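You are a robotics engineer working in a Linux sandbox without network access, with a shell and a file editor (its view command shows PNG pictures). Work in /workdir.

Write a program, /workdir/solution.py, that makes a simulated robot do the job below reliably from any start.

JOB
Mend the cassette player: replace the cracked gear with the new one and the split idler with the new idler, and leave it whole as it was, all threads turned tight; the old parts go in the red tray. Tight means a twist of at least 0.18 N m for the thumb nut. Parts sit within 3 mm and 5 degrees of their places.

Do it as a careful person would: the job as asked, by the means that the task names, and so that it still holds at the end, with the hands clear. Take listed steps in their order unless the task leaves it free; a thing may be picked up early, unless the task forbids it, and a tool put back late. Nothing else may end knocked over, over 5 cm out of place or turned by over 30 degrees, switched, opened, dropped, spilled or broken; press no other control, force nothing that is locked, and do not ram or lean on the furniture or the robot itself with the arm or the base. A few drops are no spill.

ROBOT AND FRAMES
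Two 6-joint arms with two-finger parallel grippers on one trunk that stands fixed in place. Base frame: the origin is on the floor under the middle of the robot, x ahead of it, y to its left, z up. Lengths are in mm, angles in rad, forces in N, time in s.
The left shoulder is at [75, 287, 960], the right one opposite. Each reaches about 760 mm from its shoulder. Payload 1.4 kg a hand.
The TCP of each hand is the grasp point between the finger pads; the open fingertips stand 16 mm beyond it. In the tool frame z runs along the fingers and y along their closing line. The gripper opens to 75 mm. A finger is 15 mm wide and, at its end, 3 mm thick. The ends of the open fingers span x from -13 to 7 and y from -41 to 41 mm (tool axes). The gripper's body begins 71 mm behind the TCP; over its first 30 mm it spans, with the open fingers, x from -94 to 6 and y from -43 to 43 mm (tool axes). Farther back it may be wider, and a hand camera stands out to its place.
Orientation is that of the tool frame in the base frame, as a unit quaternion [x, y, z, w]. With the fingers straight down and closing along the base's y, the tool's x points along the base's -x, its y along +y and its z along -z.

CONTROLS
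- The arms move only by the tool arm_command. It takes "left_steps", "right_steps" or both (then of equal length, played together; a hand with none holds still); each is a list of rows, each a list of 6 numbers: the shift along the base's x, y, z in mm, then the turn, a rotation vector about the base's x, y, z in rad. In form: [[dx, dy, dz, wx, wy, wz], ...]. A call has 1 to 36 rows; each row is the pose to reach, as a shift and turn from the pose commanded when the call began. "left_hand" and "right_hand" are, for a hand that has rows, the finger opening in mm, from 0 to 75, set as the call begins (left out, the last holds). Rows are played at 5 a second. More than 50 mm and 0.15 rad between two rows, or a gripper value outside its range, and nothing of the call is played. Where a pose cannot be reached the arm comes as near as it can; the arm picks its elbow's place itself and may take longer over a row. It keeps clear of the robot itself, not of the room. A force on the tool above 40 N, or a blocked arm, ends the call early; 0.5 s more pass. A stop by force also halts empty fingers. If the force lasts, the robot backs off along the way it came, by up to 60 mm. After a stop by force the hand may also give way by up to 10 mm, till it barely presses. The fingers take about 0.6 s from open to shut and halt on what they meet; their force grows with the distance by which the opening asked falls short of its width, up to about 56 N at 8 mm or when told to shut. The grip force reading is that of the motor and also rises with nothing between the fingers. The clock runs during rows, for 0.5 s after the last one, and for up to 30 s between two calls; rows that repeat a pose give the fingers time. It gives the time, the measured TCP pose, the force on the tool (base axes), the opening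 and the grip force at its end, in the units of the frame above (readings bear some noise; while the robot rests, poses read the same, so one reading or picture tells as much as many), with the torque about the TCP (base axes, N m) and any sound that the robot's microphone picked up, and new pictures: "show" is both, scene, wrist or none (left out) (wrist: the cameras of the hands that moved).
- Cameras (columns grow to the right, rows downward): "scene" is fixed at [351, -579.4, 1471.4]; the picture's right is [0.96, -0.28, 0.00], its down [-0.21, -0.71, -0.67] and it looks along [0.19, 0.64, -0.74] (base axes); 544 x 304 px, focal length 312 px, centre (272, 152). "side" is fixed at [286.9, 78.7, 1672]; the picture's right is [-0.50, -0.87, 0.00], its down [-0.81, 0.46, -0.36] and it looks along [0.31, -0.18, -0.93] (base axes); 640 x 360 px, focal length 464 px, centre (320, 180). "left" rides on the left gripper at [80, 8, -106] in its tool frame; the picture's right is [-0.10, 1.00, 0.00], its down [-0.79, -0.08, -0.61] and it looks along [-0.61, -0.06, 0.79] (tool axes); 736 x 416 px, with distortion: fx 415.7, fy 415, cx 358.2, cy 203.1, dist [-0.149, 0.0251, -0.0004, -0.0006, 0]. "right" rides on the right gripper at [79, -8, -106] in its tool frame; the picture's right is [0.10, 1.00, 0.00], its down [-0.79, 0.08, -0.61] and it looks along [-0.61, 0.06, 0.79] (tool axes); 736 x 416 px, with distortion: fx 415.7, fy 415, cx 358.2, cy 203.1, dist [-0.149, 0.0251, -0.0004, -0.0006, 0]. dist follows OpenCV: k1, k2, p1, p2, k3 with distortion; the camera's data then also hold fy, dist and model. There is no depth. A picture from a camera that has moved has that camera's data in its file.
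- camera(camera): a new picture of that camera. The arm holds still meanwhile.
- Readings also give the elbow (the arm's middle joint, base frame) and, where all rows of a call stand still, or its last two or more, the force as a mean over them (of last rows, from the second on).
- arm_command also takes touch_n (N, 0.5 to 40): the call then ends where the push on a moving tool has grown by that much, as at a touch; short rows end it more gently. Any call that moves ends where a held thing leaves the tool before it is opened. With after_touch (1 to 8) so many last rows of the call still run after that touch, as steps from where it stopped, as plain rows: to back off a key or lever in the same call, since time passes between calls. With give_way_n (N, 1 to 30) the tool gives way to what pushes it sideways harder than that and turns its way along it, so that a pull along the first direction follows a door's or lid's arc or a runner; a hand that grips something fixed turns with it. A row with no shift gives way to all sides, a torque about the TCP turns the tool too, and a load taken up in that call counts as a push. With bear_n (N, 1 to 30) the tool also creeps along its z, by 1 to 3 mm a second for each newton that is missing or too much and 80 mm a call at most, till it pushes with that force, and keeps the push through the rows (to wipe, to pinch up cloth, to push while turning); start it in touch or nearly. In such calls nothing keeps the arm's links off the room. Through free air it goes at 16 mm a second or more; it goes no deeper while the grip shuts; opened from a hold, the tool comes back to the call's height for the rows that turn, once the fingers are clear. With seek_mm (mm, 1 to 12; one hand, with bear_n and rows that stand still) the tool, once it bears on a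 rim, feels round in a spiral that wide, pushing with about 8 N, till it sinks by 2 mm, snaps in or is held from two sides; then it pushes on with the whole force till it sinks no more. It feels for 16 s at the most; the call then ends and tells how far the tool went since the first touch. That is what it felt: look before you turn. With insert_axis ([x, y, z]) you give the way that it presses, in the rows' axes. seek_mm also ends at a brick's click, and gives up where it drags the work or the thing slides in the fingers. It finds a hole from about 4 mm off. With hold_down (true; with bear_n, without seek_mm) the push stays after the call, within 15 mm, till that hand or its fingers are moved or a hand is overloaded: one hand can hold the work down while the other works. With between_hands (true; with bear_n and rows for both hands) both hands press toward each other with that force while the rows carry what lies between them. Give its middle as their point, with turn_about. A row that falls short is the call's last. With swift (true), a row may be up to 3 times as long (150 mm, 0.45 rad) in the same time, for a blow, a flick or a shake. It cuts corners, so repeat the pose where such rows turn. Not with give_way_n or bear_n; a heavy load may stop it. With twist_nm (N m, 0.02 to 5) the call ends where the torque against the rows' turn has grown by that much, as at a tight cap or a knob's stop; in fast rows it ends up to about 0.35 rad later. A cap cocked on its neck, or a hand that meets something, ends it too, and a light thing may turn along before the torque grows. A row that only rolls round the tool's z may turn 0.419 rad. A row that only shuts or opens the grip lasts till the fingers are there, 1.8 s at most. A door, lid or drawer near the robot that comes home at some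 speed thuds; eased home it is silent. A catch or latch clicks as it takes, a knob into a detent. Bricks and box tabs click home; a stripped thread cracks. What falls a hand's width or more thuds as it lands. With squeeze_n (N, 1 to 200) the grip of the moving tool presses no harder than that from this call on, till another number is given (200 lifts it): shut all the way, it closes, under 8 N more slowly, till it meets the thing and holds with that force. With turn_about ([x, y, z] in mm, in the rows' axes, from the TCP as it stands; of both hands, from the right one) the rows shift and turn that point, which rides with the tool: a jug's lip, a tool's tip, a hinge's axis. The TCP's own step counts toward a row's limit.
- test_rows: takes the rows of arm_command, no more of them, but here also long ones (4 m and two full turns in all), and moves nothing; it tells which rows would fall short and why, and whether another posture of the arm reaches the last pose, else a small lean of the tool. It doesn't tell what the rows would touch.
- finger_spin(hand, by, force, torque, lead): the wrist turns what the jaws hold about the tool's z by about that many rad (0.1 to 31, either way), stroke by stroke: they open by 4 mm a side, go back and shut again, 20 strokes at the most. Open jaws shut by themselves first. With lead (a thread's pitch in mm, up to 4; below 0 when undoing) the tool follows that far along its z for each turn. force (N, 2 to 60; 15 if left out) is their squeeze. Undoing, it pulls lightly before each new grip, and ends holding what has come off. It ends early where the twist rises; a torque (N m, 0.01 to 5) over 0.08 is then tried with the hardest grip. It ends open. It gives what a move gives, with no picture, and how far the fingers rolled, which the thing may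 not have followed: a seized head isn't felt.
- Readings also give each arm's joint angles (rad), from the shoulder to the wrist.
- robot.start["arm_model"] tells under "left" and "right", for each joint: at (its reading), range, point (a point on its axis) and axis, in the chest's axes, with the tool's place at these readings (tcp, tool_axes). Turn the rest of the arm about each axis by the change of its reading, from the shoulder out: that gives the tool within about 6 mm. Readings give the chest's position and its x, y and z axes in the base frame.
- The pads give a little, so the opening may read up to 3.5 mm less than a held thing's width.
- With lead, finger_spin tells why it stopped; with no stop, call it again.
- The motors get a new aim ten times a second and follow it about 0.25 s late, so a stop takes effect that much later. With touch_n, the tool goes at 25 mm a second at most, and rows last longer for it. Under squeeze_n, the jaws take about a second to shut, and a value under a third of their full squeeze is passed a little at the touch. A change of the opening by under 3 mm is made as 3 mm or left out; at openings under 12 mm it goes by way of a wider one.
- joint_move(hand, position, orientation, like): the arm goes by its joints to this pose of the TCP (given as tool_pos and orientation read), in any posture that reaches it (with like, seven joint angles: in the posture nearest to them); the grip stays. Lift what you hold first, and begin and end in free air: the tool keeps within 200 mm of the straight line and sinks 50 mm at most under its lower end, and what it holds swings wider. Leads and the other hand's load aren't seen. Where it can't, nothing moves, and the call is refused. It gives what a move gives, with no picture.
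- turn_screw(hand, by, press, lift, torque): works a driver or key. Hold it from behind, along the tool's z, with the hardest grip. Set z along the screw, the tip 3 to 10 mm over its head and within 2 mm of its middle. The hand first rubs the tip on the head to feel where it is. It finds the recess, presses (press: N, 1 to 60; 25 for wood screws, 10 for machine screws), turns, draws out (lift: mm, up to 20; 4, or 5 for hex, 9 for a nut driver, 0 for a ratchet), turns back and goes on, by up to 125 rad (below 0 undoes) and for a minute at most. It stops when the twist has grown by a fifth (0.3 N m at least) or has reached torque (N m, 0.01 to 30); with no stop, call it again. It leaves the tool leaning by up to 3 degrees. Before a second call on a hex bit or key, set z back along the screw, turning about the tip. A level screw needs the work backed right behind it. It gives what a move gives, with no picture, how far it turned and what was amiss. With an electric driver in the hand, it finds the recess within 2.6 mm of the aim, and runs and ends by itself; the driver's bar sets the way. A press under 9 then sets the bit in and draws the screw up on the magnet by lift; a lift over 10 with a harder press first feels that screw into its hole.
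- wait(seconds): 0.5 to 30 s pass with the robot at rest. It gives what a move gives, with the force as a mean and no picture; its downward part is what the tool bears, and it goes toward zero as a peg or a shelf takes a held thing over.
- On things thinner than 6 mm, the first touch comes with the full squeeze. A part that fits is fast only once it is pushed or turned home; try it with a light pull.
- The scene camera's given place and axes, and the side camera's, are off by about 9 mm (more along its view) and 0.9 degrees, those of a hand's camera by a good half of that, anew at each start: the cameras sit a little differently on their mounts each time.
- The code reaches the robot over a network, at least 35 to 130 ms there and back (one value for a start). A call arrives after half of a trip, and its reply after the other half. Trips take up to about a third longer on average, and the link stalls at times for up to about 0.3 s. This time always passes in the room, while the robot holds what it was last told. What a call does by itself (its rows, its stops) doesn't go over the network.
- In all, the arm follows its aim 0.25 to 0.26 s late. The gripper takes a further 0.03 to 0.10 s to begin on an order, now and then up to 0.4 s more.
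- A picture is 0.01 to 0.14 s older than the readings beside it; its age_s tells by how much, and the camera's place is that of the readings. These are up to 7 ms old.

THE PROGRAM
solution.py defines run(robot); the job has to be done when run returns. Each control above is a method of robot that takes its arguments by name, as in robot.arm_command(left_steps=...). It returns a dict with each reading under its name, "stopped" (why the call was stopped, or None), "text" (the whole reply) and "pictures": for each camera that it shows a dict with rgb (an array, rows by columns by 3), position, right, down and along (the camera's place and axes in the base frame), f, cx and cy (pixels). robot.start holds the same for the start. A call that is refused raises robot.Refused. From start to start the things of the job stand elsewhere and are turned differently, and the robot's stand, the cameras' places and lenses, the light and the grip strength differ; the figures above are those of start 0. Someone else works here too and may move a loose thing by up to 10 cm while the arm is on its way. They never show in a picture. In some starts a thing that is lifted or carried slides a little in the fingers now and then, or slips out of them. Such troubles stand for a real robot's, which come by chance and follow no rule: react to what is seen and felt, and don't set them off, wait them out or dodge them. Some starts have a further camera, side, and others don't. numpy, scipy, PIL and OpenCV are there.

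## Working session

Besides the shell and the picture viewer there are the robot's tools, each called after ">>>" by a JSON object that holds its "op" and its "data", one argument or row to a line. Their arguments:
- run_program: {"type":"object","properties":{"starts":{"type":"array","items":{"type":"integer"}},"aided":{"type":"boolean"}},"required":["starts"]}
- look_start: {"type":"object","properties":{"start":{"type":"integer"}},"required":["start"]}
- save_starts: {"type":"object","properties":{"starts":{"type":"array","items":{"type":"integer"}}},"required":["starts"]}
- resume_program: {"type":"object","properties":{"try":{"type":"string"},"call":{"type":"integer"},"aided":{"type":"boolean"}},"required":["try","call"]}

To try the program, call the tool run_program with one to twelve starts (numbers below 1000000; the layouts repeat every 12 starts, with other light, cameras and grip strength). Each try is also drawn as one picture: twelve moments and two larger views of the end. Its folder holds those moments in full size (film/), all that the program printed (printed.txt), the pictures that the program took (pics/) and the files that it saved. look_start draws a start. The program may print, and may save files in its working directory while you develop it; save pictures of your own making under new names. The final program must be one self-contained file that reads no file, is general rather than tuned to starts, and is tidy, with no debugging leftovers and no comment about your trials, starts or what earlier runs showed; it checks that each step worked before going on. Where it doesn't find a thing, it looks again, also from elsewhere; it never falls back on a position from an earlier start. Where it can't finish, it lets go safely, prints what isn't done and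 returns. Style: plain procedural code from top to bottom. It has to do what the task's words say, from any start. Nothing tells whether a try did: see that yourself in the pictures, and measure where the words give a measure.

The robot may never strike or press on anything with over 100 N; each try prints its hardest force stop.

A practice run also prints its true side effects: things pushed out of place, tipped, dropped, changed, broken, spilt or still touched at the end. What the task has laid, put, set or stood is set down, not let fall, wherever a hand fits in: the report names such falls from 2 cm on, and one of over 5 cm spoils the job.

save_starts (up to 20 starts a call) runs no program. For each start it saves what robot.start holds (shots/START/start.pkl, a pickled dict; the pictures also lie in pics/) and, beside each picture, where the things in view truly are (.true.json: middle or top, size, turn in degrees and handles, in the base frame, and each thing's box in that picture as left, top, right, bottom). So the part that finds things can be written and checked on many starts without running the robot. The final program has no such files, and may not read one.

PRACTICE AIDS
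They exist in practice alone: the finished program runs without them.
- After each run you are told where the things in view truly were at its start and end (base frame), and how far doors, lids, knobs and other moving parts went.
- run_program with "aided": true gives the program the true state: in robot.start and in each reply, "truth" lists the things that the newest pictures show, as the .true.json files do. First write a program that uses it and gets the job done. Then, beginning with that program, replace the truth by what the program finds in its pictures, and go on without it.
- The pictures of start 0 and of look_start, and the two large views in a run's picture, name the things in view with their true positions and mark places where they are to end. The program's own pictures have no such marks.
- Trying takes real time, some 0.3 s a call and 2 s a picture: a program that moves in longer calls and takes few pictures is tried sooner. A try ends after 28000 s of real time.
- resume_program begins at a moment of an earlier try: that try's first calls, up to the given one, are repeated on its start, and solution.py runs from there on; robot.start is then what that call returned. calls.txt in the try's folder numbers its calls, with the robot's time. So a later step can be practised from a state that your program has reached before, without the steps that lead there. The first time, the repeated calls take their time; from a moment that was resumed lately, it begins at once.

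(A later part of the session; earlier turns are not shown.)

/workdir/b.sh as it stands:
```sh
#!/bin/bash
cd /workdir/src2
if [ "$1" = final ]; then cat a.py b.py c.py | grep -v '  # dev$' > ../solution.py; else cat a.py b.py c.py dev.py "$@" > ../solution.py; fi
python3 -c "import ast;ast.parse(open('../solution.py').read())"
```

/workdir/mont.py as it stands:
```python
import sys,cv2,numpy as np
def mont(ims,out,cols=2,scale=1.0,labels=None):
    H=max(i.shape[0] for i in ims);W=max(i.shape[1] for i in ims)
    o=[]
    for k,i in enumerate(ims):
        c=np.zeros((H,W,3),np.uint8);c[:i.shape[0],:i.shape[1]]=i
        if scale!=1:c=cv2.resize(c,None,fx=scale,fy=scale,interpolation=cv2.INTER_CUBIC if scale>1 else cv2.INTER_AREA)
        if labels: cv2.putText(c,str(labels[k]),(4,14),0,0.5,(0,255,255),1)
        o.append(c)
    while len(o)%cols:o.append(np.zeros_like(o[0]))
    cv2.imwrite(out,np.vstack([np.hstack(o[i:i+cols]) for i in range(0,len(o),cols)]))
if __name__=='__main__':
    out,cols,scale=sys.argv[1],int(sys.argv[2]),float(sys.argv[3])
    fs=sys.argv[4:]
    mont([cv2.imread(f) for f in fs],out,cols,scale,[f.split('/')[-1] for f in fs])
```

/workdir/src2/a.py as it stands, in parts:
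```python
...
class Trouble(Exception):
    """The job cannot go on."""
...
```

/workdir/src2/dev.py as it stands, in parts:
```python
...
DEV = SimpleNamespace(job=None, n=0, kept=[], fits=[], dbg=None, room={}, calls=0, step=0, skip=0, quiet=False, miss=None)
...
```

```bash
cd /workdir; ./b.sh final; cp solution.py final_061.py; wc -l solution.py; grep -n "DEV\|log(\|open(\|pickle\|truth\|# dev" solution.py; awk 'length>120 {print FNR": "length}' solution.py; python3 -m pyflakes solution.py 2>&1 | head; python3 - <<'EOF'
import ast,re
s=open('/workdir/solution.py').read()
t=ast.parse(s)
names=[n.name for n in t.body if isinstance(n,(ast.FunctionDef,ast.ClassDef))]
for n in t.body:
    if isinstance(n,ast.Assign):
        for x in ast.walk(n.targets[0]):
            if isinstance(x,ast.Name): names.append(x.id)
print([n for n in names if len(re.findall(r'\b'+n+r'\b',s))<2])
# unused locals and undefined names
import builtins
glob=set(names)|{'product','SimpleNamespace','cv2','np','gaussian_filter1d','least_squares','cKDTree','Rotation'}|set(dir(builtins))
for f in t.body:
    if isinstance(f,ast.FunctionDef):
        st={x.id for x in ast.walk(f) if isinstance(x,ast.Name) and isinstance(x.ctx,ast.Store)}|{a.arg for x in ast.walk(f) if isinstance(x,ast.arguments) for a in x.args+([x.kwarg] if x.kwarg else [])}|{x.name for x in ast.walk(f) if isinstance(x,(ast.FunctionDef,ast.ExceptHandler)) and x is not f and x.name}
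        ld={x.id for x in ast.walk(f) if isinstance(x,ast.Name) and isinstance(x.ctx,ast.Load)}
        if st-ld-{'_'}: print('unused',f.name,st-ld-{'_'})
        if ld-st-glob: print('undefined',f.name,ld-st-glob)
        sh=(st&set(names))
        if sh: print('shadow',f.name,sh)
EOF
```

```text
1787 solution.py
415:    return np.stack([(r - g) / total, (b - (r + g) / 2) / total, .15 * np.log(total)], -1)
479:    smooth = cv2.GaussianBlur(np.log(rgb + np.float32(25)), (0, 0), blur)
python3.13: No module named pyflakes
[]
shadow new_part {'grip'}
shadow contour {'run'}
shadow finger_mask {'mount'}
```

>>> {"op": "run_program", "data": {
  "starts": [300,301,302,303,304,305,306,307,308,309,310,311]
}}

```text
start 300: the program ran to its end; ended at 430 s after 279 calls; force stops 0; side effects: none; picture: runs/061_start300/film.png
truly, at the start (base frame, mm): cassette player middle [487.0, -31.0, 776.0], turned -109.0 degrees; gear middle [460.0, 215.0, 748.0], turned -90.0 degrees; idler middle [572.0, 236.0, 748.0], turned 14.0 degrees; reel wheel middle [484.0, -67.0, 782.0], turned -109.0 degrees; bridge bar middle [484.0, -67.0, 797.0], turned -109.0 degrees; thumb nut middle [505.0, -6.0, 808.0], turned -109.0 degrees; thumb nut middle [463.0, -129.0, 808.0], turned -109.0 degrees; cracked gear middle [471.0, -37.0, 777.0], turned -109.0 degrees; split idler middle [497.0, -93.0, 777.0], turned -109.0 degrees; deck scrap top [526.0, -260.0, 744.0], turned -93.0 degrees; blue tray middle [525.0, 235.0, 746.0], turned -90.0 degrees; red tray middle [526.0, -260.0, 752.0], turned -93.0 degrees
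truly, at the end (base frame, mm): cassette player middle [422.0, -14.0, 776.0], turned -97.0 degrees; gear middle [460.0, 215.0, 748.0], turned -90.0 degrees; idler middle [572.0, 236.0, 748.0], turned 14.0 degrees; reel wheel middle [427.0, -49.0, 782.0], turned -97.0 degrees; bridge bar middle [427.0, -50.0, 797.0], turned -97.0 degrees; thumb nut middle [434.0, 15.0, 808.0], turned -98.0 degrees; thumb nut middle [419.0, -114.0, 808.0], turned -92.0 degrees; cracked gear middle [408.0, -23.0, 777.0], turned -79.0 degrees; split idler middle [445.0, -72.0, 777.0], turned -97.0 degrees; deck scrap top [526.0, -260.0, 744.0], turned -93.0 degrees; red tray middle [526.0, -260.0, 752.0], turned -93.0 degrees; blue tray middle [525.0, 235.0, 746.0], turned -90.0 degrees; orange t-shirt middle [641.0, 483.0, 781.0], its own corners (two of the hem, then the upper outer ends) [[640.0, 472.0, 783.0], [648.0, 476.0, 745.0], [660.0, 543.0, 745.0], [698.0, 440.0, 745.0]], the middle of its top edge [702.0, 488.0, 746.0], 17% lying open; yellow tub middle [660.0, -542.0, 762.0], turned -90.0 degrees
Stopped: the part was again and again not as expected. Not done: take off the outer thumb nut; take off the inner thumb nut; take off the bridge bar; take off the reel wheel; put the cracked gear in the red tray; fit the new gear; put the split idler in the red tray; fit the new idler; put back the reel wheel; put back the bridge bar; screw the outer thumb nut on tight; screw the inner thumb nut on tight; check the cracked gear in the red tray; check the split idler in the red tray; move the player back.

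start 301: the program ran to its end; ended at 1644 s after 1015 calls; force stops 0; side effects: none; picture: runs/061_start301/film.png
truly, at the start (base frame, mm): cassette player middle [538.0, -99.0, 776.0], turned -146.0 degrees; gear middle [410.0, 154.0, 748.0], turned -90.0 degrees; idler middle [533.0, 231.0, 748.0], turned -61.0 degrees; reel wheel middle [515.0, -127.0, 782.0], turned -146.0 degrees; bridge bar middle [515.0, -127.0, 797.0], turned -146.0 degrees; thumb nut middle [568.0, -90.0, 808.0], turned -146.0 degrees; thumb nut middle [461.0, -163.0, 808.0], turned -146.0 degrees; cracked gear middle [522.0, -95.0, 777.0], turned -146.0 degrees; split idler middle [509.0, -155.0, 777.0], turned -146.0 degrees; deck scrap top [471.0, -333.0, 744.0], turned -100.0 degrees; red tray middle [471.0, -333.0, 752.0], turned -100.0 degrees; blue tray middle [475.0, 174.0, 746.0], turned -90.0 degrees
truly, at the end (base frame, mm): cassette player middle [511.0, -100.0, 776.0], turned -146.0 degrees; gear middle [495.0, -95.0, 777.0], turned -163.0 degrees; idler middle [482.0, -155.0, 777.0], turned -44.0 degrees; reel wheel middle [487.0, -127.0, 782.0], turned -155.0 degrees; bridge bar middle [487.0, -127.0, 797.0], turned -146.0 degrees; thumb nut middle [541.0, -90.0, 808.0], turned 60.0 degrees; thumb nut middle [433.0, -163.0, 808.0], turned -112.0 degrees; cracked gear middle [461.0, -333.0, 748.0], turned -171.0 degrees; split idler middle [505.0, -362.0, 748.0], turned 141.0 degrees; deck scrap top [471.0, -333.0, 744.0], turned -100.0 degrees; red tray middle [471.0, -333.0, 752.0], turned -100.0 degrees; blue tray middle [475.0, 174.0, 746.0], turned -90.0 degrees; orange t-shirt middle [591.0, 433.0, 781.0], its own corners (two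 of the hem, then the upper outer ends) [[590.0, 422.0, 783.0], [598.0, 426.0, 745.0], [610.0, 493.0, 745.0], [648.0, 390.0, 745.0]], the middle of its top edge [652.0, 438.0, 746.0], 17% lying open; teal tray middle [600.0, 440.0, 746.0], turned -90.0 degrees

start 302: the program ran to its end; ended at 1822 s after 1115 calls; force stops 0; side effects: none; picture: runs/061_start302/film.png
truly, at the start (base frame, mm): cassette player middle [473.0, -35.0, 776.0], turned -70.0 degrees; gear middle [460.0, 215.0, 748.0], turned -90.0 degrees; idler middle [572.0, 262.0, 748.0], turned 106.0 degrees; reel wheel middle [493.0, -65.0, 782.0], turned -70.0 degrees; bridge bar middle [493.0, -65.0, 797.0], turned -70.0 degrees; thumb nut middle [471.0, -4.0, 808.0], turned -70.0 degrees; thumb nut middle [516.0, -126.0, 808.0], turned -70.0 degrees; cracked gear middle [464.0, -50.0, 777.0], turned -70.0 degrees; split idler middle [519.0, -77.0, 777.0], turned -70.0 degrees; deck scrap top [531.0, -281.0, 744.0], turned -86.0 degrees; red tray middle [531.0, -281.0, 752.0], turned -86.0 degrees; blue tray middle [525.0, 235.0, 746.0], turned -90.0 degrees
truly, at the end (base frame, mm): cassette player middle [452.0, -55.0, 776.0], turned -70.0 degrees; gear middle [444.0, -70.0, 777.0], turned 144.0 degrees; idler middle [500.0, -98.0, 777.0], turned -60.0 degrees; reel wheel middle [473.0, -85.0, 782.0], turned -78.0 degrees; bridge bar middle [473.0, -84.0, 797.0], turned -70.0 degrees; thumb nut middle [451.0, -24.0, 808.0], turned -29.0 degrees; thumb nut middle [495.0, -146.0, 808.0], turned -29.0 degrees; cracked gear middle [515.0, -280.0, 748.0], turned -31.0 degrees; split idler middle [564.0, -259.0, 748.0], turned -108.0 degrees; deck scrap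 top [531.0, -281.0, 744.0], turned -86.0 degrees; blue tray middle [526.0, 235.0, 746.0], turned -90.0 degrees; red tray middle [531.0, -281.0, 752.0], turned -86.0 degrees; orange t-shirt middle [641.0, 483.0, 781.0], its own corners (two of the hem, then the upper outer ends) [[640.0, 472.0, 783.0], [648.0, 476.0, 745.0], [660.0, 543.0, 745.0], [698.0, 440.0, 745.0]], the middle of its top edge [702.0, 488.0, 746.0], 17% lying open

start 303: the program ran to its end; ended at 1708 s after 987 calls; force stops 0; side effects: none; picture: runs/061_start303/film.png
truly, at the start (base frame, mm): cassette player middle [474.0, -36.0, 776.0], turned -75.0 degrees; gear middle [294.0, 203.0, 748.0], turned -85.0 degrees; idler middle [408.0, 216.0, 748.0], turned -136.0 degrees; reel wheel middle [492.0, -68.0, 782.0], turned -75.0 degrees; bridge bar middle [492.0, -68.0, 797.0], turned -75.0 degrees; thumb nut middle [475.0, -5.0, 808.0], turned -75.0 degrees; thumb nut middle [508.0, -131.0, 808.0], turned -75.0 degrees; cracked gear middle [464.0, -50.0, 777.0], turned -75.0 degrees; split idler middle [517.0, -83.0, 777.0], turned -75.0 degrees; deck scrap top [383.0, -267.0, 744.0], turned -93.0 degrees; red tray middle [383.0, -267.0, 752.0], turned -93.0 degrees; blue tray middle [357.0, 228.0, 746.0], turned -85.0 degrees; yellow tub middle [510.0, -542.0, 762.0], turned -90.0 degrees
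truly, at the end (base frame, mm): cassette player middle [461.0, -38.0, 776.0], turned -75.0 degrees; gear middle [451.0, -52.0, 777.0], turned -120.0 degrees; idler middle [504.0, -84.0, 777.0], turned 128.0 degrees; reel wheel middle [479.0, -70.0, 782.0], turned -75.0 degrees; bridge bar middle [479.0, -69.0, 797.0], turned -75.0 degrees; thumb nut middle [462.0, -7.0, 808.0], turned -18.0 degrees; thumb nut middle [495.0, -133.0, 808.0], turned -29.0 degrees; cracked gear middle [401.0, -272.0, 748.0], turned -29.0 degrees; split idler middle [353.0, -248.0, 748.0], turned -136.0 degrees; deck scrap top [383.0, -267.0, 744.0], turned -93.0 degrees; red tray middle [383.0, -267.0, 752.0], turned -93.0 degrees; blue tray middle [358.0, 229.0, 746.0], turned -85.0 degrees; orange t-shirt middle [491.0, 483.0, 781.0], its own corners (two of the hem, then the upper outer ends) [[490.0, 472.0, 783.0], [498.0, 476.0, 745.0], [510.0, 543.0, 745.0], [548.0, 441.0, 745.0]], the middle of its top edge [552.0, 488.0, 746.0], 17% lying open; teal tray middle [500.0, 490.0, 746.0], turned -90.0 degrees; yellow tub middle [510.0, -542.0, 762.0], turned -90.0 degrees

start 304: the program ran to its end; ended at 1649 s after 1007 calls; force stops 0; side effects: none; picture: runs/061_start304/film.png
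truly, at the start (base frame, mm): cassette player middle [485.0, -110.0, 776.0], turned -93.0 degrees; gear middle [499.0, 153.0, 748.0], turned -86.0 degrees; idler middle [545.0, 233.0, 748.0], turned 56.0 degrees; reel wheel middle [492.0, -146.0, 782.0], turned -93.0 degrees; bridge bar middle [492.0, -146.0, 797.0], turned -93.0 degrees; thumb nut middle [496.0, -81.0, 808.0], turned -93.0 degrees; thumb nut middle [488.0, -211.0, 808.0], turned -93.0 degrees; cracked gear middle [472.0, -121.0, 777.0], turned -93.0 degrees; split idler middle [511.0, -168.0, 777.0], turned -93.0 degrees; deck scrap top [572.0, -328.0, 744.0], turned -86.0 degrees; red tray middle [572.0, -328.0, 752.0], turned -86.0 degrees; blue tray middle [563.0, 177.0, 746.0], turned -86.0 degrees
truly, at the end (base frame, mm): cassette player middle [465.0, -114.0, 776.0], turned -92.0 degrees; gear middle [452.0, -124.0, 777.0], turned 7.0 degrees; idler middle [493.0, -170.0, 777.0], turned 123.0 degrees; reel wheel middle [473.0, -149.0, 782.0], turned -91.0 degrees; bridge bar middle [473.0, -148.0, 797.0], turned -92.0 degrees; thumb nut middle [475.0, -84.0, 808.0], turned -39.0 degrees; thumb nut middle [470.0, -214.0, 808.0], turned 122.0 degrees; cracked gear middle [546.0, -330.0, 748.0], turned -96.0 degrees; split idler middle [599.0, -350.0, 748.0], turned -72.0 degrees; deck scrap top [572.0, -328.0, 744.0], turned -86.0 degrees; red tray middle [572.0, -328.0, 752.0], turned -86.0 degrees; blue tray middle [564.0, 177.0, 746.0], turned -87.0 degrees

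start 305: the program ran to its end; ended at 1688 s after 992 calls; force stops 0; side effects: none; picture: runs/061_start305/film.png
truly, at the start (base frame, mm): cassette player middle [474.0, -84.0, 776.0], turned -98.0 degrees; gear middle [412.0, 168.0, 748.0], turned -100.0 degrees; idler middle [470.0, 125.0, 748.0], turned -23.0 degrees; reel wheel middle [478.0, -120.0, 782.0], turned -98.0 degrees; bridge bar middle [478.0, -120.0, 797.0], turned -98.0 degrees; thumb nut middle [487.0, -56.0, 808.0], turned -98.0 degrees; thumb nut middle [469.0, -184.0, 808.0], turned -98.0 degrees; cracked gear middle [460.0, -93.0, 777.0], turned -98.0 degrees; split idler middle [495.0, -143.0, 777.0], turned -98.0 degrees; deck scrap top [544.0, -317.0, 744.0], turned -96.0 degrees; blue tray middle [480.0, 177.0, 746.0], turned -100.0 degrees; red tray middle [544.0, -317.0, 752.0], turned -96.0 degrees
truly, at the end (base frame, mm): cassette player middle [450.0, -86.0, 776.0], turned -98.0 degrees; gear middle [436.0, -94.0, 777.0], turned 26.0 degrees; idler middle [472.0, -145.0, 777.0], turned -118.0 degrees; reel wheel middle [455.0, -121.0, 782.0], turned -98.0 degrees; bridge bar middle [455.0, -122.0, 797.0], turned -98.0 degrees; thumb nut middle [464.0, -57.0, 808.0], turned 95.0 degrees; thumb nut middle [445.0, -186.0, 808.0], turned -56.0 degrees; cracked gear middle [520.0, -315.0, 748.0], turned -52.0 degrees; split idler middle [575.0, -301.0, 748.0], turned 10.0 degrees; deck scrap top [545.0, -317.0, 744.0], turned -96.0 degrees; blue tray middle [481.0, 178.0, 746.0], turned -100.0 degrees; red tray middle [545.0, -317.0, 752.0], turned -96.0 degrees; orange t-shirt middle [641.0, 433.0, 781.0], its own corners (two of the hem, then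 the upper outer ends) [[640.0, 422.0, 783.0], [648.0, 426.0, 745.0], [660.0, 493.0, 745.0], [698.0, 390.0, 745.0]], the middle of its top edge [702.0, 438.0, 746.0], 17% lying open; teal tray middle [650.0, 440.0, 746.0], turned -90.0 degrees

start 306: the program ran to its end; ended at 1721 s after 1041 calls; force stops 0; side effects: none; picture: runs/061_start306/film.png
truly, at the start (base frame, mm): cassette player middle [524.0, 76.0, 776.0], turned -53.0 degrees; gear middle [460.0, 315.0, 748.0], turned -90.0 degrees; idler middle [470.0, 384.0, 748.0], turned 94.0 degrees; reel wheel middle [552.0, 53.0, 782.0], turned -53.0 degrees; bridge bar middle [552.0, 53.0, 797.0], turned -53.0 degrees; thumb nut middle [513.0, 105.0, 808.0], turned -53.0 degrees; thumb nut middle [591.0, 1.0, 808.0], turned -53.0 degrees; cracked gear middle [520.0, 59.0, 777.0], turned -53.0 degrees; split idler middle [581.0, 49.0, 777.0], turned -53.0 degrees; deck scrap top [534.0, -183.0, 744.0], turned -85.0 degrees; blue tray middle [525.0, 335.0, 746.0], turned -90.0 degrees; red tray middle [534.0, -183.0, 752.0], turned -85.0 degrees
truly, at the end (base frame, mm): cassette player middle [507.0, 63.0, 776.0], turned -57.0 degrees; gear middle [503.0, 47.0, 777.0], turned -116.0 degrees; idler middle [563.0, 33.0, 777.0], turned -29.0 degrees; reel wheel middle [535.0, 39.0, 782.0], turned -12.0 degrees; bridge bar middle [535.0, 39.0, 797.0], turned -57.0 degrees; thumb nut middle [499.0, 93.0, 808.0], turned -27.0 degrees; thumb nut middle [570.0, -15.0, 808.0], turned -17.0 degrees; cracked gear middle [514.0, -182.0, 748.0], turned -118.0 degrees; split idler middle [566.0, -160.0, 748.0], turned -43.0 degrees; deck scrap top [536.0, -182.0, 744.0], turned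 -85.0 degrees; blue tray middle [526.0, 335.0, 746.0], turned -90.0 degrees; red tray middle [536.0, -182.0, 752.0], turned -85.0 degrees; yellow tub middle [660.0, -442.0, 762.0], turned -90.0 degrees; orange t-shirt middle [641.0, 583.0, 781.0], its own corners (two of the hem, then the upper outer ends) [[640.0, 573.0, 783.0], [647.0, 576.0, 745.0], [660.0, 643.0, 745.0], [698.0, 541.0, 745.0]], the middle of its top edge [702.0, 588.0, 746.0], 17% lying open

start 307: the program ran to its end; ended at 1673 s after 988 calls; force stops 0; side effects: none; picture: runs/061_start307/film.png
truly, at the start (base frame, mm): cassette player middle [487.0, 50.0, 776.0], turned -96.0 degrees; gear middle [410.0, 265.0, 748.0], turned -90.0 degrees; idler middle [491.0, 288.0, 748.0], turned -20.0 degrees; reel wheel middle [492.0, 14.0, 782.0], turned -96.0 degrees; bridge bar middle [492.0, 14.0, 797.0], turned -96.0 degrees; thumb nut middle [499.0, 79.0, 808.0], turned -96.0 degrees; thumb nut middle [485.0, -51.0, 808.0], turned -96.0 degrees; cracked gear middle [473.0, 40.0, 777.0], turned -96.0 degrees; split idler middle [510.0, -9.0, 777.0], turned -96.0 degrees; deck scrap top [496.0, -219.0, 744.0], turned -95.0 degrees; red tray middle [496.0, -219.0, 752.0], turned -95.0 degrees; blue tray middle [475.0, 285.0, 746.0], turned -90.0 degrees
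truly, at the end (base frame, mm): cassette player middle [465.0, 39.0, 776.0], turned -97.0 degrees; gear middle [451.0, 30.0, 777.0], turned -154.0 degrees; idler middle [487.0, -20.0, 777.0], turned -71.0 degrees; reel wheel middle [469.0, 3.0, 782.0], turned -98.0 degrees; bridge bar middle [470.0, 2.0, 797.0], turned -97.0 degrees; thumb nut middle [478.0, 67.0, 808.0], turned -50.0 degrees; thumb nut middle [461.0, -62.0, 808.0], turned -63.0 degrees; cracked gear middle [480.0, -217.0, 748.0], turned -161.0 degrees; split idler middle [531.0, -245.0, 748.0], turned -98.0 degrees; deck scrap top [496.0, -220.0, 744.0], turned -95.0 degrees; blue tray middle [475.0, 285.0, 746.0], turned -90.0 degrees; red tray middle [496.0, -220.0, 752.0], turned -95.0 degrees; orange t-shirt middle [591.0, 533.0, 781.0], its own corners (two of the hem, then the upper outer ends) [[590.0, 522.0, 783.0], [598.0, 526.0, 745.0], [610.0, 593.0, 745.0], [648.0, 490.0, 745.0]], the middle of its top edge [652.0, 538.0, 746.0], 17% lying open; teal tray middle [600.0, 540.0, 746.0], turned -90.0 degrees; yellow tub middle [610.0, -492.0, 762.0], turned -90.0 degrees

start 308: the program ran to its end; ended at 1600 s after 962 calls; force stops 0; side effects: none; picture: runs/061_start308/film.png
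truly, at the start (base frame, mm): cassette player middle [491.0, 78.0, 776.0], turned -66.0 degrees; gear middle [360.0, 315.0, 748.0], turned -90.0 degrees; idler middle [396.0, 384.0, 748.0], turned -34.0 degrees; reel wheel middle [513.0, 50.0, 782.0], turned -66.0 degrees; bridge bar middle [513.0, 50.0, 797.0], turned -66.0 degrees; thumb nut middle [487.0, 109.0, 808.0], turned -66.0 degrees; thumb nut middle [540.0, -9.0, 808.0], turned -66.0 degrees; cracked gear middle [483.0, 63.0, 777.0], turned -66.0 degrees; split idler middle [540.0, 40.0, 777.0], turned -66.0 degrees; deck scrap top [421.0, -158.0, 744.0], turned -84.0 degrees; red tray middle [421.0, -158.0, 752.0], turned -84.0 degrees; blue tray middle [425.0, 335.0, 746.0], turned -90.0 degrees
truly, at the end (base frame, mm): cassette player middle [456.0, 73.0, 776.0], turned -66.0 degrees; gear middle [449.0, 58.0, 777.0], turned -128.0 degrees; idler middle [506.0, 35.0, 777.0], turned -106.0 degrees; reel wheel middle [479.0, 45.0, 782.0], turned -66.0 degrees; bridge bar middle [479.0, 46.0, 797.0], turned -66.0 degrees; thumb nut middle [452.0, 104.0, 808.0], turned -36.0 degrees; thumb nut middle [505.0, -14.0, 808.0], turned -25.0 degrees; cracked gear middle [409.0, -156.0, 748.0], turned -19.0 degrees; split idler middle [464.0, -173.0, 748.0], turned 35.0 degrees; deck scrap top [422.0, -157.0, 744.0], turned -84.0 degrees; blue tray middle [425.0, 335.0, 746.0], turned -90.0 degrees; red tray middle [422.0, -157.0, 752.0], turned -84.0 degrees; yellow tub middle [560.0, -442.0, 762.0], turned -90.0 degrees; orange t-shirt middle [541.0, 583.0, 781.0], its own corners (two of the hem, then the upper outer ends) [[540.0, 572.0, 783.0], [548.0, 576.0, 745.0], [560.0, 643.0, 745.0], [598.0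, 540.0, 745.0]], the middle of its top edge [602.0, 588.0, 746.0], 17% lying open; teal tray middle [550.0, 590.0, 746.0], turned -90.0 degrees

start 309: the program ran to its end; ended at 1725 s after 1033 calls; force stops 0; side effects: none; picture: runs/061_start309/film.png
truly, at the start (base frame, mm): cassette player middle [514.0, -93.0, 776.0], turned -106.0 degrees; gear middle [510.0, 165.0, 748.0], turned -90.0 degrees; idler middle [529.0, 235.0, 748.0], turned 130.0 degrees; reel wheel middle [513.0, -129.0, 782.0], turned -106.0 degrees; bridge bar middle [513.0, -129.0, 797.0], turned -106.0 degrees; thumb nut middle [530.0, -66.0, 808.0], turned -106.0 degrees; thumb nut middle [495.0, -191.0, 808.0], turned -106.0 degrees; cracked gear middle [498.0, -100.0, 777.0], turned -106.0 degrees; split idler middle [527.0, -154.0, 777.0], turned -106.0 degrees; deck scrap top [604.0, -331.0, 744.0], turned -79.0 degrees; blue tray middle [575.0, 185.0, 746.0], turned -90.0 degrees; red tray middle [604.0, -331.0, 752.0], turned -79.0 degrees
truly, at the end (base frame, mm): cassette player middle [492.0, -109.0, 776.0], turned -103.0 degrees; gear middle [477.0, -116.0, 777.0], turned -168.0 degrees; idler middle [509.0, -169.0, 777.0], turned 138.0 degrees; reel wheel middle [493.0, -144.0, 782.0], turned -110.0 degrees; bridge bar middle [493.0, -145.0, 797.0], turned -102.0 degrees; thumb nut middle [507.0, -81.0, 808.0], turned -72.0 degrees; thumb nut middle [479.0, -208.0, 808.0], turned -53.0 degrees; cracked gear middle [579.0, -323.0, 748.0], turned 168.0 degrees; split idler middle [628.0, -299.0, 748.0], turned -44.0 degrees; deck scrap top [607.0, -324.0, 744.0], turned -79.0 degrees; red tray middle [607.0, -324.0, 752.0], turned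 -79.0 degrees; blue tray middle [576.0, 184.0, 746.0], turned -90.0 degrees; orange t-shirt middle [691.0, 433.0, 781.0], its own corners (two of the hem, then the upper outer ends) [[690.0, 422.0, 783.0], [698.0, 426.0, 745.0], [710.0, 492.0, 745.0], [748.0, 390.0, 745.0]], the middle of its top edge [752.0, 438.0, 746.0], 17% lying open

start 310: the program ran to its end; ended at 1618 s after 974 calls; force stops 0; side effects: none; picture: runs/061_start310/film.png
truly, at the start (base frame, mm): cassette player middle [461.0, -96.0, 776.0], turned -94.0 degrees; gear middle [457.0, 150.0, 748.0], turned -88.0 degrees; idler middle [558.0, 154.0, 748.0], turned -137.0 degrees; reel wheel middle [468.0, -131.0, 782.0], turned -94.0 degrees; bridge bar middle [468.0, -131.0, 797.0], turned -94.0 degrees; thumb nut middle [472.0, -66.0, 808.0], turned -94.0 degrees; thumb nut middle [463.0, -196.0, 808.0], turned -94.0 degrees; cracked gear middle [447.0, -106.0, 777.0], turned -94.0 degrees; split idler middle [487.0, -153.0, 777.0], turned -94.0 degrees; deck scrap top [526.0, -333.0, 744.0], turned -93.0 degrees; red tray middle [526.0, -333.0, 752.0], turned -93.0 degrees; blue tray middle [521.0, 173.0, 746.0], turned -88.0 degrees
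truly, at the end (base frame, mm): cassette player middle [443.0, -96.0, 776.0], turned -94.0 degrees; gear middle [429.0, -106.0, 777.0], turned -155.0 degrees; idler middle [468.0, -154.0, 777.0], turned -33.0 degrees; reel wheel middle [449.0, -131.0, 782.0], turned -111.0 degrees; bridge bar middle [448.0, -131.0, 797.0], turned -94.0 degrees; thumb nut middle [454.0, -67.0, 808.0], turned -57.0 degrees; thumb nut middle [444.0, -196.0, 808.0], turned -57.0 degrees; cracked gear middle [504.0, -330.0, 748.0], turned -176.0 degrees; split idler middle [554.0, -358.0, 748.0], turned -173.0 degrees; deck scrap top [526.0, -334.0, 744.0], turned -93.0 degrees; red tray middle [526.0, -334.0, 752.0], turned -93.0 degrees; blue tray middle [523.0, 173.0, 746.0], turned -88.0 degrees; orange t-shirt middle [641.0, 433.0, 781.0], its own corners (two of the hem, then the upper outer ends) [[640.0, 422.0, 783.0], [648.0, 426.0, 745.0], [660.0, 493.0, 745.0], [698.0, 390.0, 745.0]], the middle of its top edge [702.0, 438.0, 746.0], 17% lying open; teal tray middle [650.0, 440.0, 746.0], turned -90.0 degrees

start 311: the program ran to its end; ended at 1647 s after 997 calls; force stops 0; side effects: none; picture: runs/061_start311/film.png
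truly, at the start (base frame, mm): cassette player middle [464.0, -104.0, 776.0], turned -88.0 degrees; gear middle [410.0, 160.0, 748.0], turned -96.0 degrees; idler middle [529.0, 191.0, 748.0], turned 59.0 degrees; reel wheel middle [474.0, -138.0, 782.0], turned -88.0 degrees; bridge bar middle [474.0, -138.0, 797.0], turned -88.0 degrees; thumb nut middle [471.0, -73.0, 808.0], turned -88.0 degrees; thumb nut middle [477.0, -203.0, 808.0], turned -88.0 degrees; cracked gear middle [451.0, -115.0, 777.0], turned -88.0 degrees; split idler middle [495.0, -158.0, 777.0], turned -88.0 degrees; deck scrap top [475.0, -325.0, 744.0], turned -90.0 degrees; blue tray middle [476.0, 174.0, 746.0], turned -96.0 degrees; red tray middle [475.0, -325.0, 752.0], turned -90.0 degrees
truly, at the end (base frame, mm): cassette player middle [463.0, -104.0, 776.0], turned -87.0 degrees; gear middle [450.0, -116.0, 777.0], turned -100.0 degrees; idler middle [495.0, -158.0, 777.0], turned -99.0 degrees; reel wheel middle [473.0, -138.0, 782.0], turned -77.0 degrees; bridge bar middle [473.0, -139.0, 797.0], turned -87.0 degrees; thumb nut middle [471.0, -73.0, 808.0], turned -140.0 degrees; thumb nut middle [476.0, -203.0, 808.0], turned -53.0 degrees; cracked gear middle [464.0, -325.0, 748.0], turned -171.0 degrees; split idler middle [515.0, -304.0, 748.0], turned -30.0 degrees; deck scrap top [477.0, -328.0, 744.0], turned -90.0 degrees; red tray middle [477.0, -328.0, 752.0], turned -90.0 degrees; blue tray middle [477.0, 173.0, 746.0], turned -96.0 degrees; orange t-shirt middle [591.0, 433.0, 781.0], its own corners (two of the hem, then the upper outer ends) [[590.0, 422.0, 783.0], [598.0, 426.0, 745.0], [610.0, 493.0, 745.0], [648.0, 390.0, 745.0]], the middle of its top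 edge [652.0, 438.0, 746.0], 17% lying open; teal tray middle [600.0, 440.0, 746.0], turned -90.0 degrees
```

```bash
cd /workdir/runs/061_start300; ls | head; ls pics | wc -l; ls pics | grep png | tail -50 | tr '\n' ' '; sed -n '50,100p' calls.txt | cut -c1-170
```

```text
calls.txt
film
film.png
pics
printed.txt
solution.py
176
122_right.png 127_right.png 134_right.png 135_right.png 139_right.png 144_right.png 150_right.png 151_right.png 155_right.png 160_right.png 166_right.png 167_right.png 171_right.png 176_right.png 182_right.png 183_right.png 187_right.png 191_right.png 198_right.png 199_right.png 202_right.png 207_right.png 214_right.png 215_right.png 218_right.png 224_right.png 230_right.png 231_right.png 234_right.png 239_right.png 245_right.png 246_right.png 250_right.png 254_right.png 261_right.png 262_right.png 265_right.png 269_right.png 276_right.png 277_right.png 280_right.png 285_right.png 291_right.png 292_right.png 295_right.png 300_right.png 306_right.png 307_right.png 310_right.png 316_right.png 50 83.7 s arm_command
51 84.5 s arm_command
52 85.3 s arm_command
53 86.0 s arm_command
54 87.2 s arm_command
55 88.2 s arm_command
56 89.0 s arm_command
57 89.7 s arm_command
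58 91.1 s arm_command
59 91.8 s arm_command
60 92.6 s arm_command
61 93.4 s arm_command
62 94.1 s arm_command
63 94.9 s arm_command
64 95.7 s arm_command
65 96.5 s arm_command
66 97.2 s arm_command
67 98.0 s arm_command
68 99.0 s arm_command
69 101.2 s arm_command
70 101.9 s arm_command
71 102.9 s arm_command
72 105.1 s arm_command
73 106.0 s arm_command
74 108.2 s arm_command
75 109.2 s arm_command
76 111.4 s arm_command
77 112.4 s arm_command
78 114.5 s arm_command
79 115.9 s arm_command
80 117.3 s arm_command
81 118.2 s arm_command
82 120.1 s arm_command
83 120.8 s arm_command
84 121.8 s arm_command
85 122.6 s arm_command
86 123.4 s arm_command
87 124.2 s arm_command
88 124.9 s arm_command
89 130.3 s arm_command
90 131.3 s arm_command
91 132.3 s arm_command
92 133.2 s arm_command
93 135.2 s arm_command
94 136.2 s arm_command
95 138.9 s arm_command
96 139.9 s arm_command
97 140.9 s arm_command
98 143.7 s arm_command
99 144.5 s arm_command
100 145.4 s arm_command
```

```bash
cd /workdir/runs/061_start300/pics; ls | grep png | head -42 | tr '\n' ' '; F=$(ls | grep png | sort -n | sed -n '30,45p'); python3 /workdir/mont.py /workdir/v.png 4 0.62 $F
```

```text
000_left.png 000_right.png 000_scene.png 000_side.png 003_right.png 006_right.png 008_right.png 011_right.png 013_right.png 016_right.png 018_right.png 021_right.png 023_right.png 026_right.png 028_right.png 032_left.png 035_left.png 037_left.png 040_left.png 042_left.png 045_left.png 047_left.png 050_left.png 052_left.png 055_left.png 057_left.png 063_right.png 069_right.png 084_right.png 088_right.png 090_right.png 093_right.png 095_right.png 100_right.png 104_right.png 111_right.png 118_right.png 119_right.png 122_right.png 127_right.png 134_right.png 135_right.png 
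```

View /workdir/v.png

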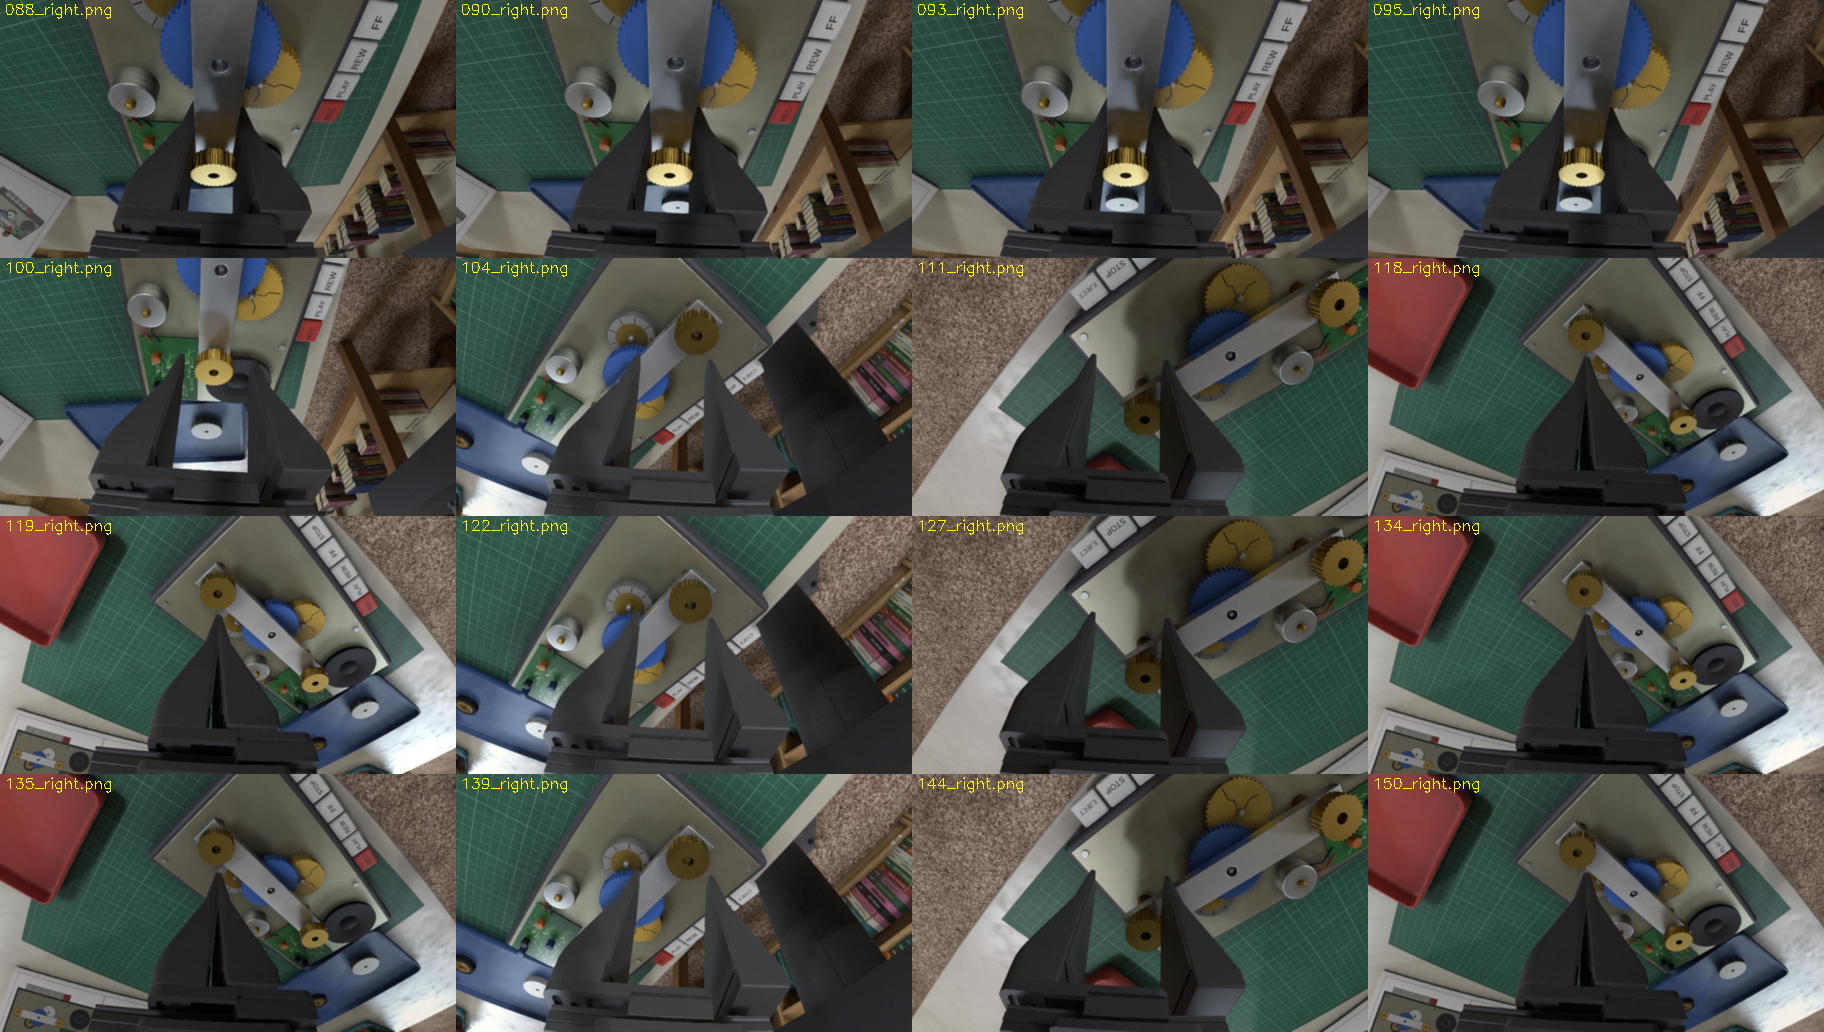

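```bash
cd /workdir; cat > src2/x_stop.py <<'EOF'

_p2 = persist
def persist(job, step, part):
    if DEV.step > 1: raise Trouble('dev stop')
    return _p2(job, step, part)
EOF
./b.sh x_stop.py
```

```text
(no output)
```

>>> {"op": "run_program", "data": {
  "starts": [300],
  "aided": true
}}

```text
start 300: the program ran to its end; ended at 429 s after 275 calls; force stops 0; side effects: none; picture: runs/062_start300/film.png
truly, at the start (base frame, mm): cassette player middle [487.0, -31.0, 776.0], turned -109.0 degrees; gear middle [460.0, 215.0, 748.0], turned -90.0 degrees; idler middle [572.0, 236.0, 748.0], turned 14.0 degrees; reel wheel middle [484.0, -67.0, 782.0], turned -109.0 degrees; bridge bar middle [484.0, -67.0, 797.0], turned -109.0 degrees; thumb nut middle [505.0, -6.0, 808.0], turned -109.0 degrees; thumb nut middle [463.0, -129.0, 808.0], turned -109.0 degrees; cracked gear middle [471.0, -37.0, 777.0], turned -109.0 degrees; split idler middle [497.0, -93.0, 777.0], turned -109.0 degrees; deck scrap top [526.0, -260.0, 744.0], turned -93.0 degrees; blue tray middle [525.0, 235.0, 746.0], turned -90.0 degrees; red tray middle [526.0, -260.0, 752.0], turned -93.0 degrees
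truly, at the end (base frame, mm): cassette player middle [428.0, -18.0, 776.0], turned -95.0 degrees; gear middle [460.0, 215.0, 748.0], turned -90.0 degrees; idler middle [572.0, 236.0, 748.0], turned 14.0 degrees; reel wheel middle [434.0, -54.0, 782.0], turned -95.0 degrees; bridge bar middle [434.0, -54.0, 797.0], turned -95.0 degrees; thumb nut middle [440.0, 11.0, 808.0], turned -97.0 degrees; thumb nut middle [429.0, -119.0, 808.0], turned -90.0 degrees; cracked gear middle [414.0, -28.0, 777.0], turned -85.0 degrees; split idler middle [453.0, -76.0, 777.0], turned -95.0 degrees; deck scrap top [526.0, -260.0, 744.0], turned -93.0 degrees; red tray middle [526.0, -260.0, 752.0], turned -93.0 degrees; blue tray middle [525.0, 235.0, 746.0], turned -90.0 degrees; orange t-shirt middle [641.0, 483.0, 781.0], its own corners (two of the hem, then the upper outer ends) [[640.0, 472.0, 783.0], [648.0, 476.0, 745.0], [660.0, 543.0, 745.0], [698.0, 440.0, 745.0]], the middle of its top edge [702.0, 488.0, 746.0], 17% lying open; yellow tub middle [660.0, -542.0, 762.0], turned -90.0 degrees
Stopped: the part was again and again not as expected. Not done: take off the outer thumb nut; take off the inner thumb nut; take off the bridge bar; take off the reel wheel; put the cracked gear in the red tray; fit the new gear; put the split idler in the red tray; fit the new idler; put back the reel wheel; put back the bridge bar; screw the outer thumb nut on tight; screw the inner thumb nut on tight; check the cracked gear in the red tray; check the split idler in the red tray; move the player back.
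```

```bash
cd /workdir; head -60 runs/062_start300/log.txt | cut -c1-250; grep -h " fix " runs/059_start252/log.txt | cut -c1-200
```

```text
   0 #0 mount 0.76
   0 #0 mount 0.35
   0 #0 === step 0 prepare None call 0
   5 #1 find player 0.74
   8 #2 survey 0.72/9
  11 #3 survey 0.74/13
  14 #4 survey 0.75/9
  18 #5 survey 0.77/4
  21 #6 survey 0.76/1
  24 #7 survey 0.74/5
  24 #7 fix [2.6 2.1 2.1 2.8 2.3 1.2 2.8] [-1.2 -1.1  3.9 -2.2 -0.5 -0.5] [26.1  3.8 21.1] [-0.4 -0.7  0.2]
  42 #8 find player 0.78
  44 #9 survey 0.75/1
  48 #10 survey 0.80/2
  50 #11 survey 0.80/1
  54 #12 survey 0.76/1
  57 #13 survey 0.76/3
  60 #14 survey 0.79/2
  60 #14 fix [0.9 1.5 1.  1.4 1.2 1.8 1. ] [-0.   0.1  0.7  1.9  0.5  1.3] [21.8 13.   0.7] [ 0.3  0.4 -0.5]
  74 #14 tray red 1.0 [ 529.9 -255.2] [161.5 136.6]
  74 #14 tray blue 1.0 [537.3 238.1] [237.1 172.9]
  74 #14 mat [10747] [412.3 396.6] [556.5 -18.9]
  74 #15    see new gear 0.84 0.69 0.84 0.69 [-1.7 -0.2  0.7 -0.   0.  -0. ]
  74 #16    see new gear 0.51 0.41 0.51 0.41 [-0.5  1.8 -0.9 -0.   0.   0. ]
  74 #17    see new gear 0.30 0.19 0.49 0.39 [-1.4  7.2 -1.5 -0.   0.   0. ]
  74 #18    see new gear 0.31 0.16 0.84 0.69 [  1.1 -12.1   1.1   0.    0.   -0. ]
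  74 #19    see new gear 0.24 0.10 0.26 0.10 [ 1.3 -0.7 -0.1 -0.   0.   0. ]
  74 #20    see new gear 0.35 0.21 0.35 0.21 [ 2.  -0.5 -0.5  0.   0.1  0. ]
  74 #21    see new gear 0.83 0.68 0.83 0.68 [-0.3 -0.1 -0.5  0.   0.   0. ]
  74 #22    see new gear 0.49 0.38 0.48 0.38 [ 0.2  1.5 -0.7 -0.   0.   0. ]
  74 #23    see new gear 0.28 0.16 0.50 0.39 [ 0.1  6.8 -1.  -0.   0.   0. ]
  74 #24    see new gear 0.27 0.12 0.83 0.68 [  2.3 -11.8   0.4   0.    0.    0. ]
  74 #25    see new gear 0.35 0.22 0.37 0.23 [-3.3  0.4 -0.9  0.  -0.   0. ]
  74 #26    see new gear 0.34 0.20 0.34 0.21 [ 1.3  0.2 -0.6  0.   0.1  0. ]
  74 #27    see new gear 0.84 0.69 0.84 0.69 [-1.2 -0.7 -0.3 -0.   0.   0. ]
  74 #28    see new gear 0.47 0.37 0.47 0.37 [ 0.7  1.2 -0.7  0.   0.  -0. ]
  74 #29    see new gear 0.27 0.18 0.43 0.19 [-0.5  6.1 -0.6 -0.   0.   0. ]
  74 #30    see new gear 0.37 0.30 0.36 0.30 [-1.1 -0.8  0.8 -0.   0.  -0. ]
  74 #31    see new gear 0.26 0.12 0.27 0.12 [-0.1 -2.1 -0.2  0.  -0.   0. ]
  74 #32    see new gear 0.84 0.69 0.84 0.69 [-0.3  0.6 -0.8  0.   0.   0. ]
  74 #33    see new gear 0.84 0.69 0.84 0.69 [  0.7 -10.6   0.5   0.    0.    0. ]
  74 #34    see new gear 0.28 0.13 0.28 0.13 [-2.3 -2.7 -0.1 -0.  -0.  -0. ]
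  74 #35    see new gear 0.28 0.14 0.27 0.14 [-0.2  1.7  0.6 -0.  -0.  -0. ]
  74 #36    see new gear 0.27 0.13 0.27 0.13 [ 1.8 -1.3  0.2 -0.   0.   0. ]
  74 #37    see new gear 0.44 0.30 0.46 0.31 [ 4.4  1.8 -0.7  0.1  0.   0. ]
  74 #37 pick out new gear [('0.84', array([476.9, 221.5, 745.1])), ('0.84', array([474.1, 225.2, 743.2])), ('0.84', array([477.1, 221.4, 744.7]))]
  74 #38    see new idler 0.85 0.70 0.85 0.70 [-0.9 -0.4 -1.6  0.   0.   0. ]
  74 #39    see new idler 0.80 0.21 0.85 0.70 [9.8 1.2 0.1 0.  0.  0. ]
  74 #40    see new idler 0.84 0.70 0.84 0.70 [-0.8 -0.3 -1.3 -0.  -0.   0. ]
  74 #41    see new idler 0.84 0.23 0.84 0.69 [ 9.7 -1.2  0.6  0.  -0.   0. ]
  74 #42    see new idler 0.30 0.35 0.30 0.44 [ 4.8 -3.3  0.9  0.   0.   0. ]
  74 #43    see new idler 0.84 0.69 0.84 0.69 [ 0.2  0.8 -2.1  0.   0.   0. ]
  74 #43 pick out new idler [('0.85', array([590.5, 239.2, 742.4])), ('0.85', array([589.1, 239.3, 744.1])), ('0.84', array([587.1, 238.9, 741.9]))]
  74 #43 === step 1 park outer thumb nut call 46
  74 #43 work place 530.9196017397132 450.8331617005985 -0.8510660245264035 15.153551782479456
  74 #43 shift right 3.141592653589793 0.30000000000000004 1.8746232052662346 [-60.   40.    0.    0.    0.   11.5]
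  85 #44    look 0.70 [-0.6  7.4  1.7  0.4 -0.1  0.3]
  88 #45    look 0.65 [-0.9 -0.5  0.   0.1 -0.  -0.1]
  98 #46    look 0.66 [ 4.8 -1.  -2.9  1.7 -1.7  1.6]
  98 #46   drag [-54.7  38.4  -3.9  -0.5  -0.5   9.2] lead [ 7.7  2.5 33.5  1.3 -2.3 -0.6] up 4.0 q2 0.92 [([482.0, -34.0, 776.0], -107.0, 0)]
  24 #7 fix [1.5 1.3 1.4 2.  1.3 1.8 1.5] [-0.7  0.1  0.4  0.  -0.3 -0.9] [ 4.8  0.4 -4.6] [-0.5 -0.6 -0.1]
  60 #14 fix [0.9 1.2 1.1 1.9 1.4 2.1 1.1] [0.3 0.6 0.7 2.  0.2 1.8] [16.  10.3 -0.5] [ 0.1 -0.3 -0.4]
```

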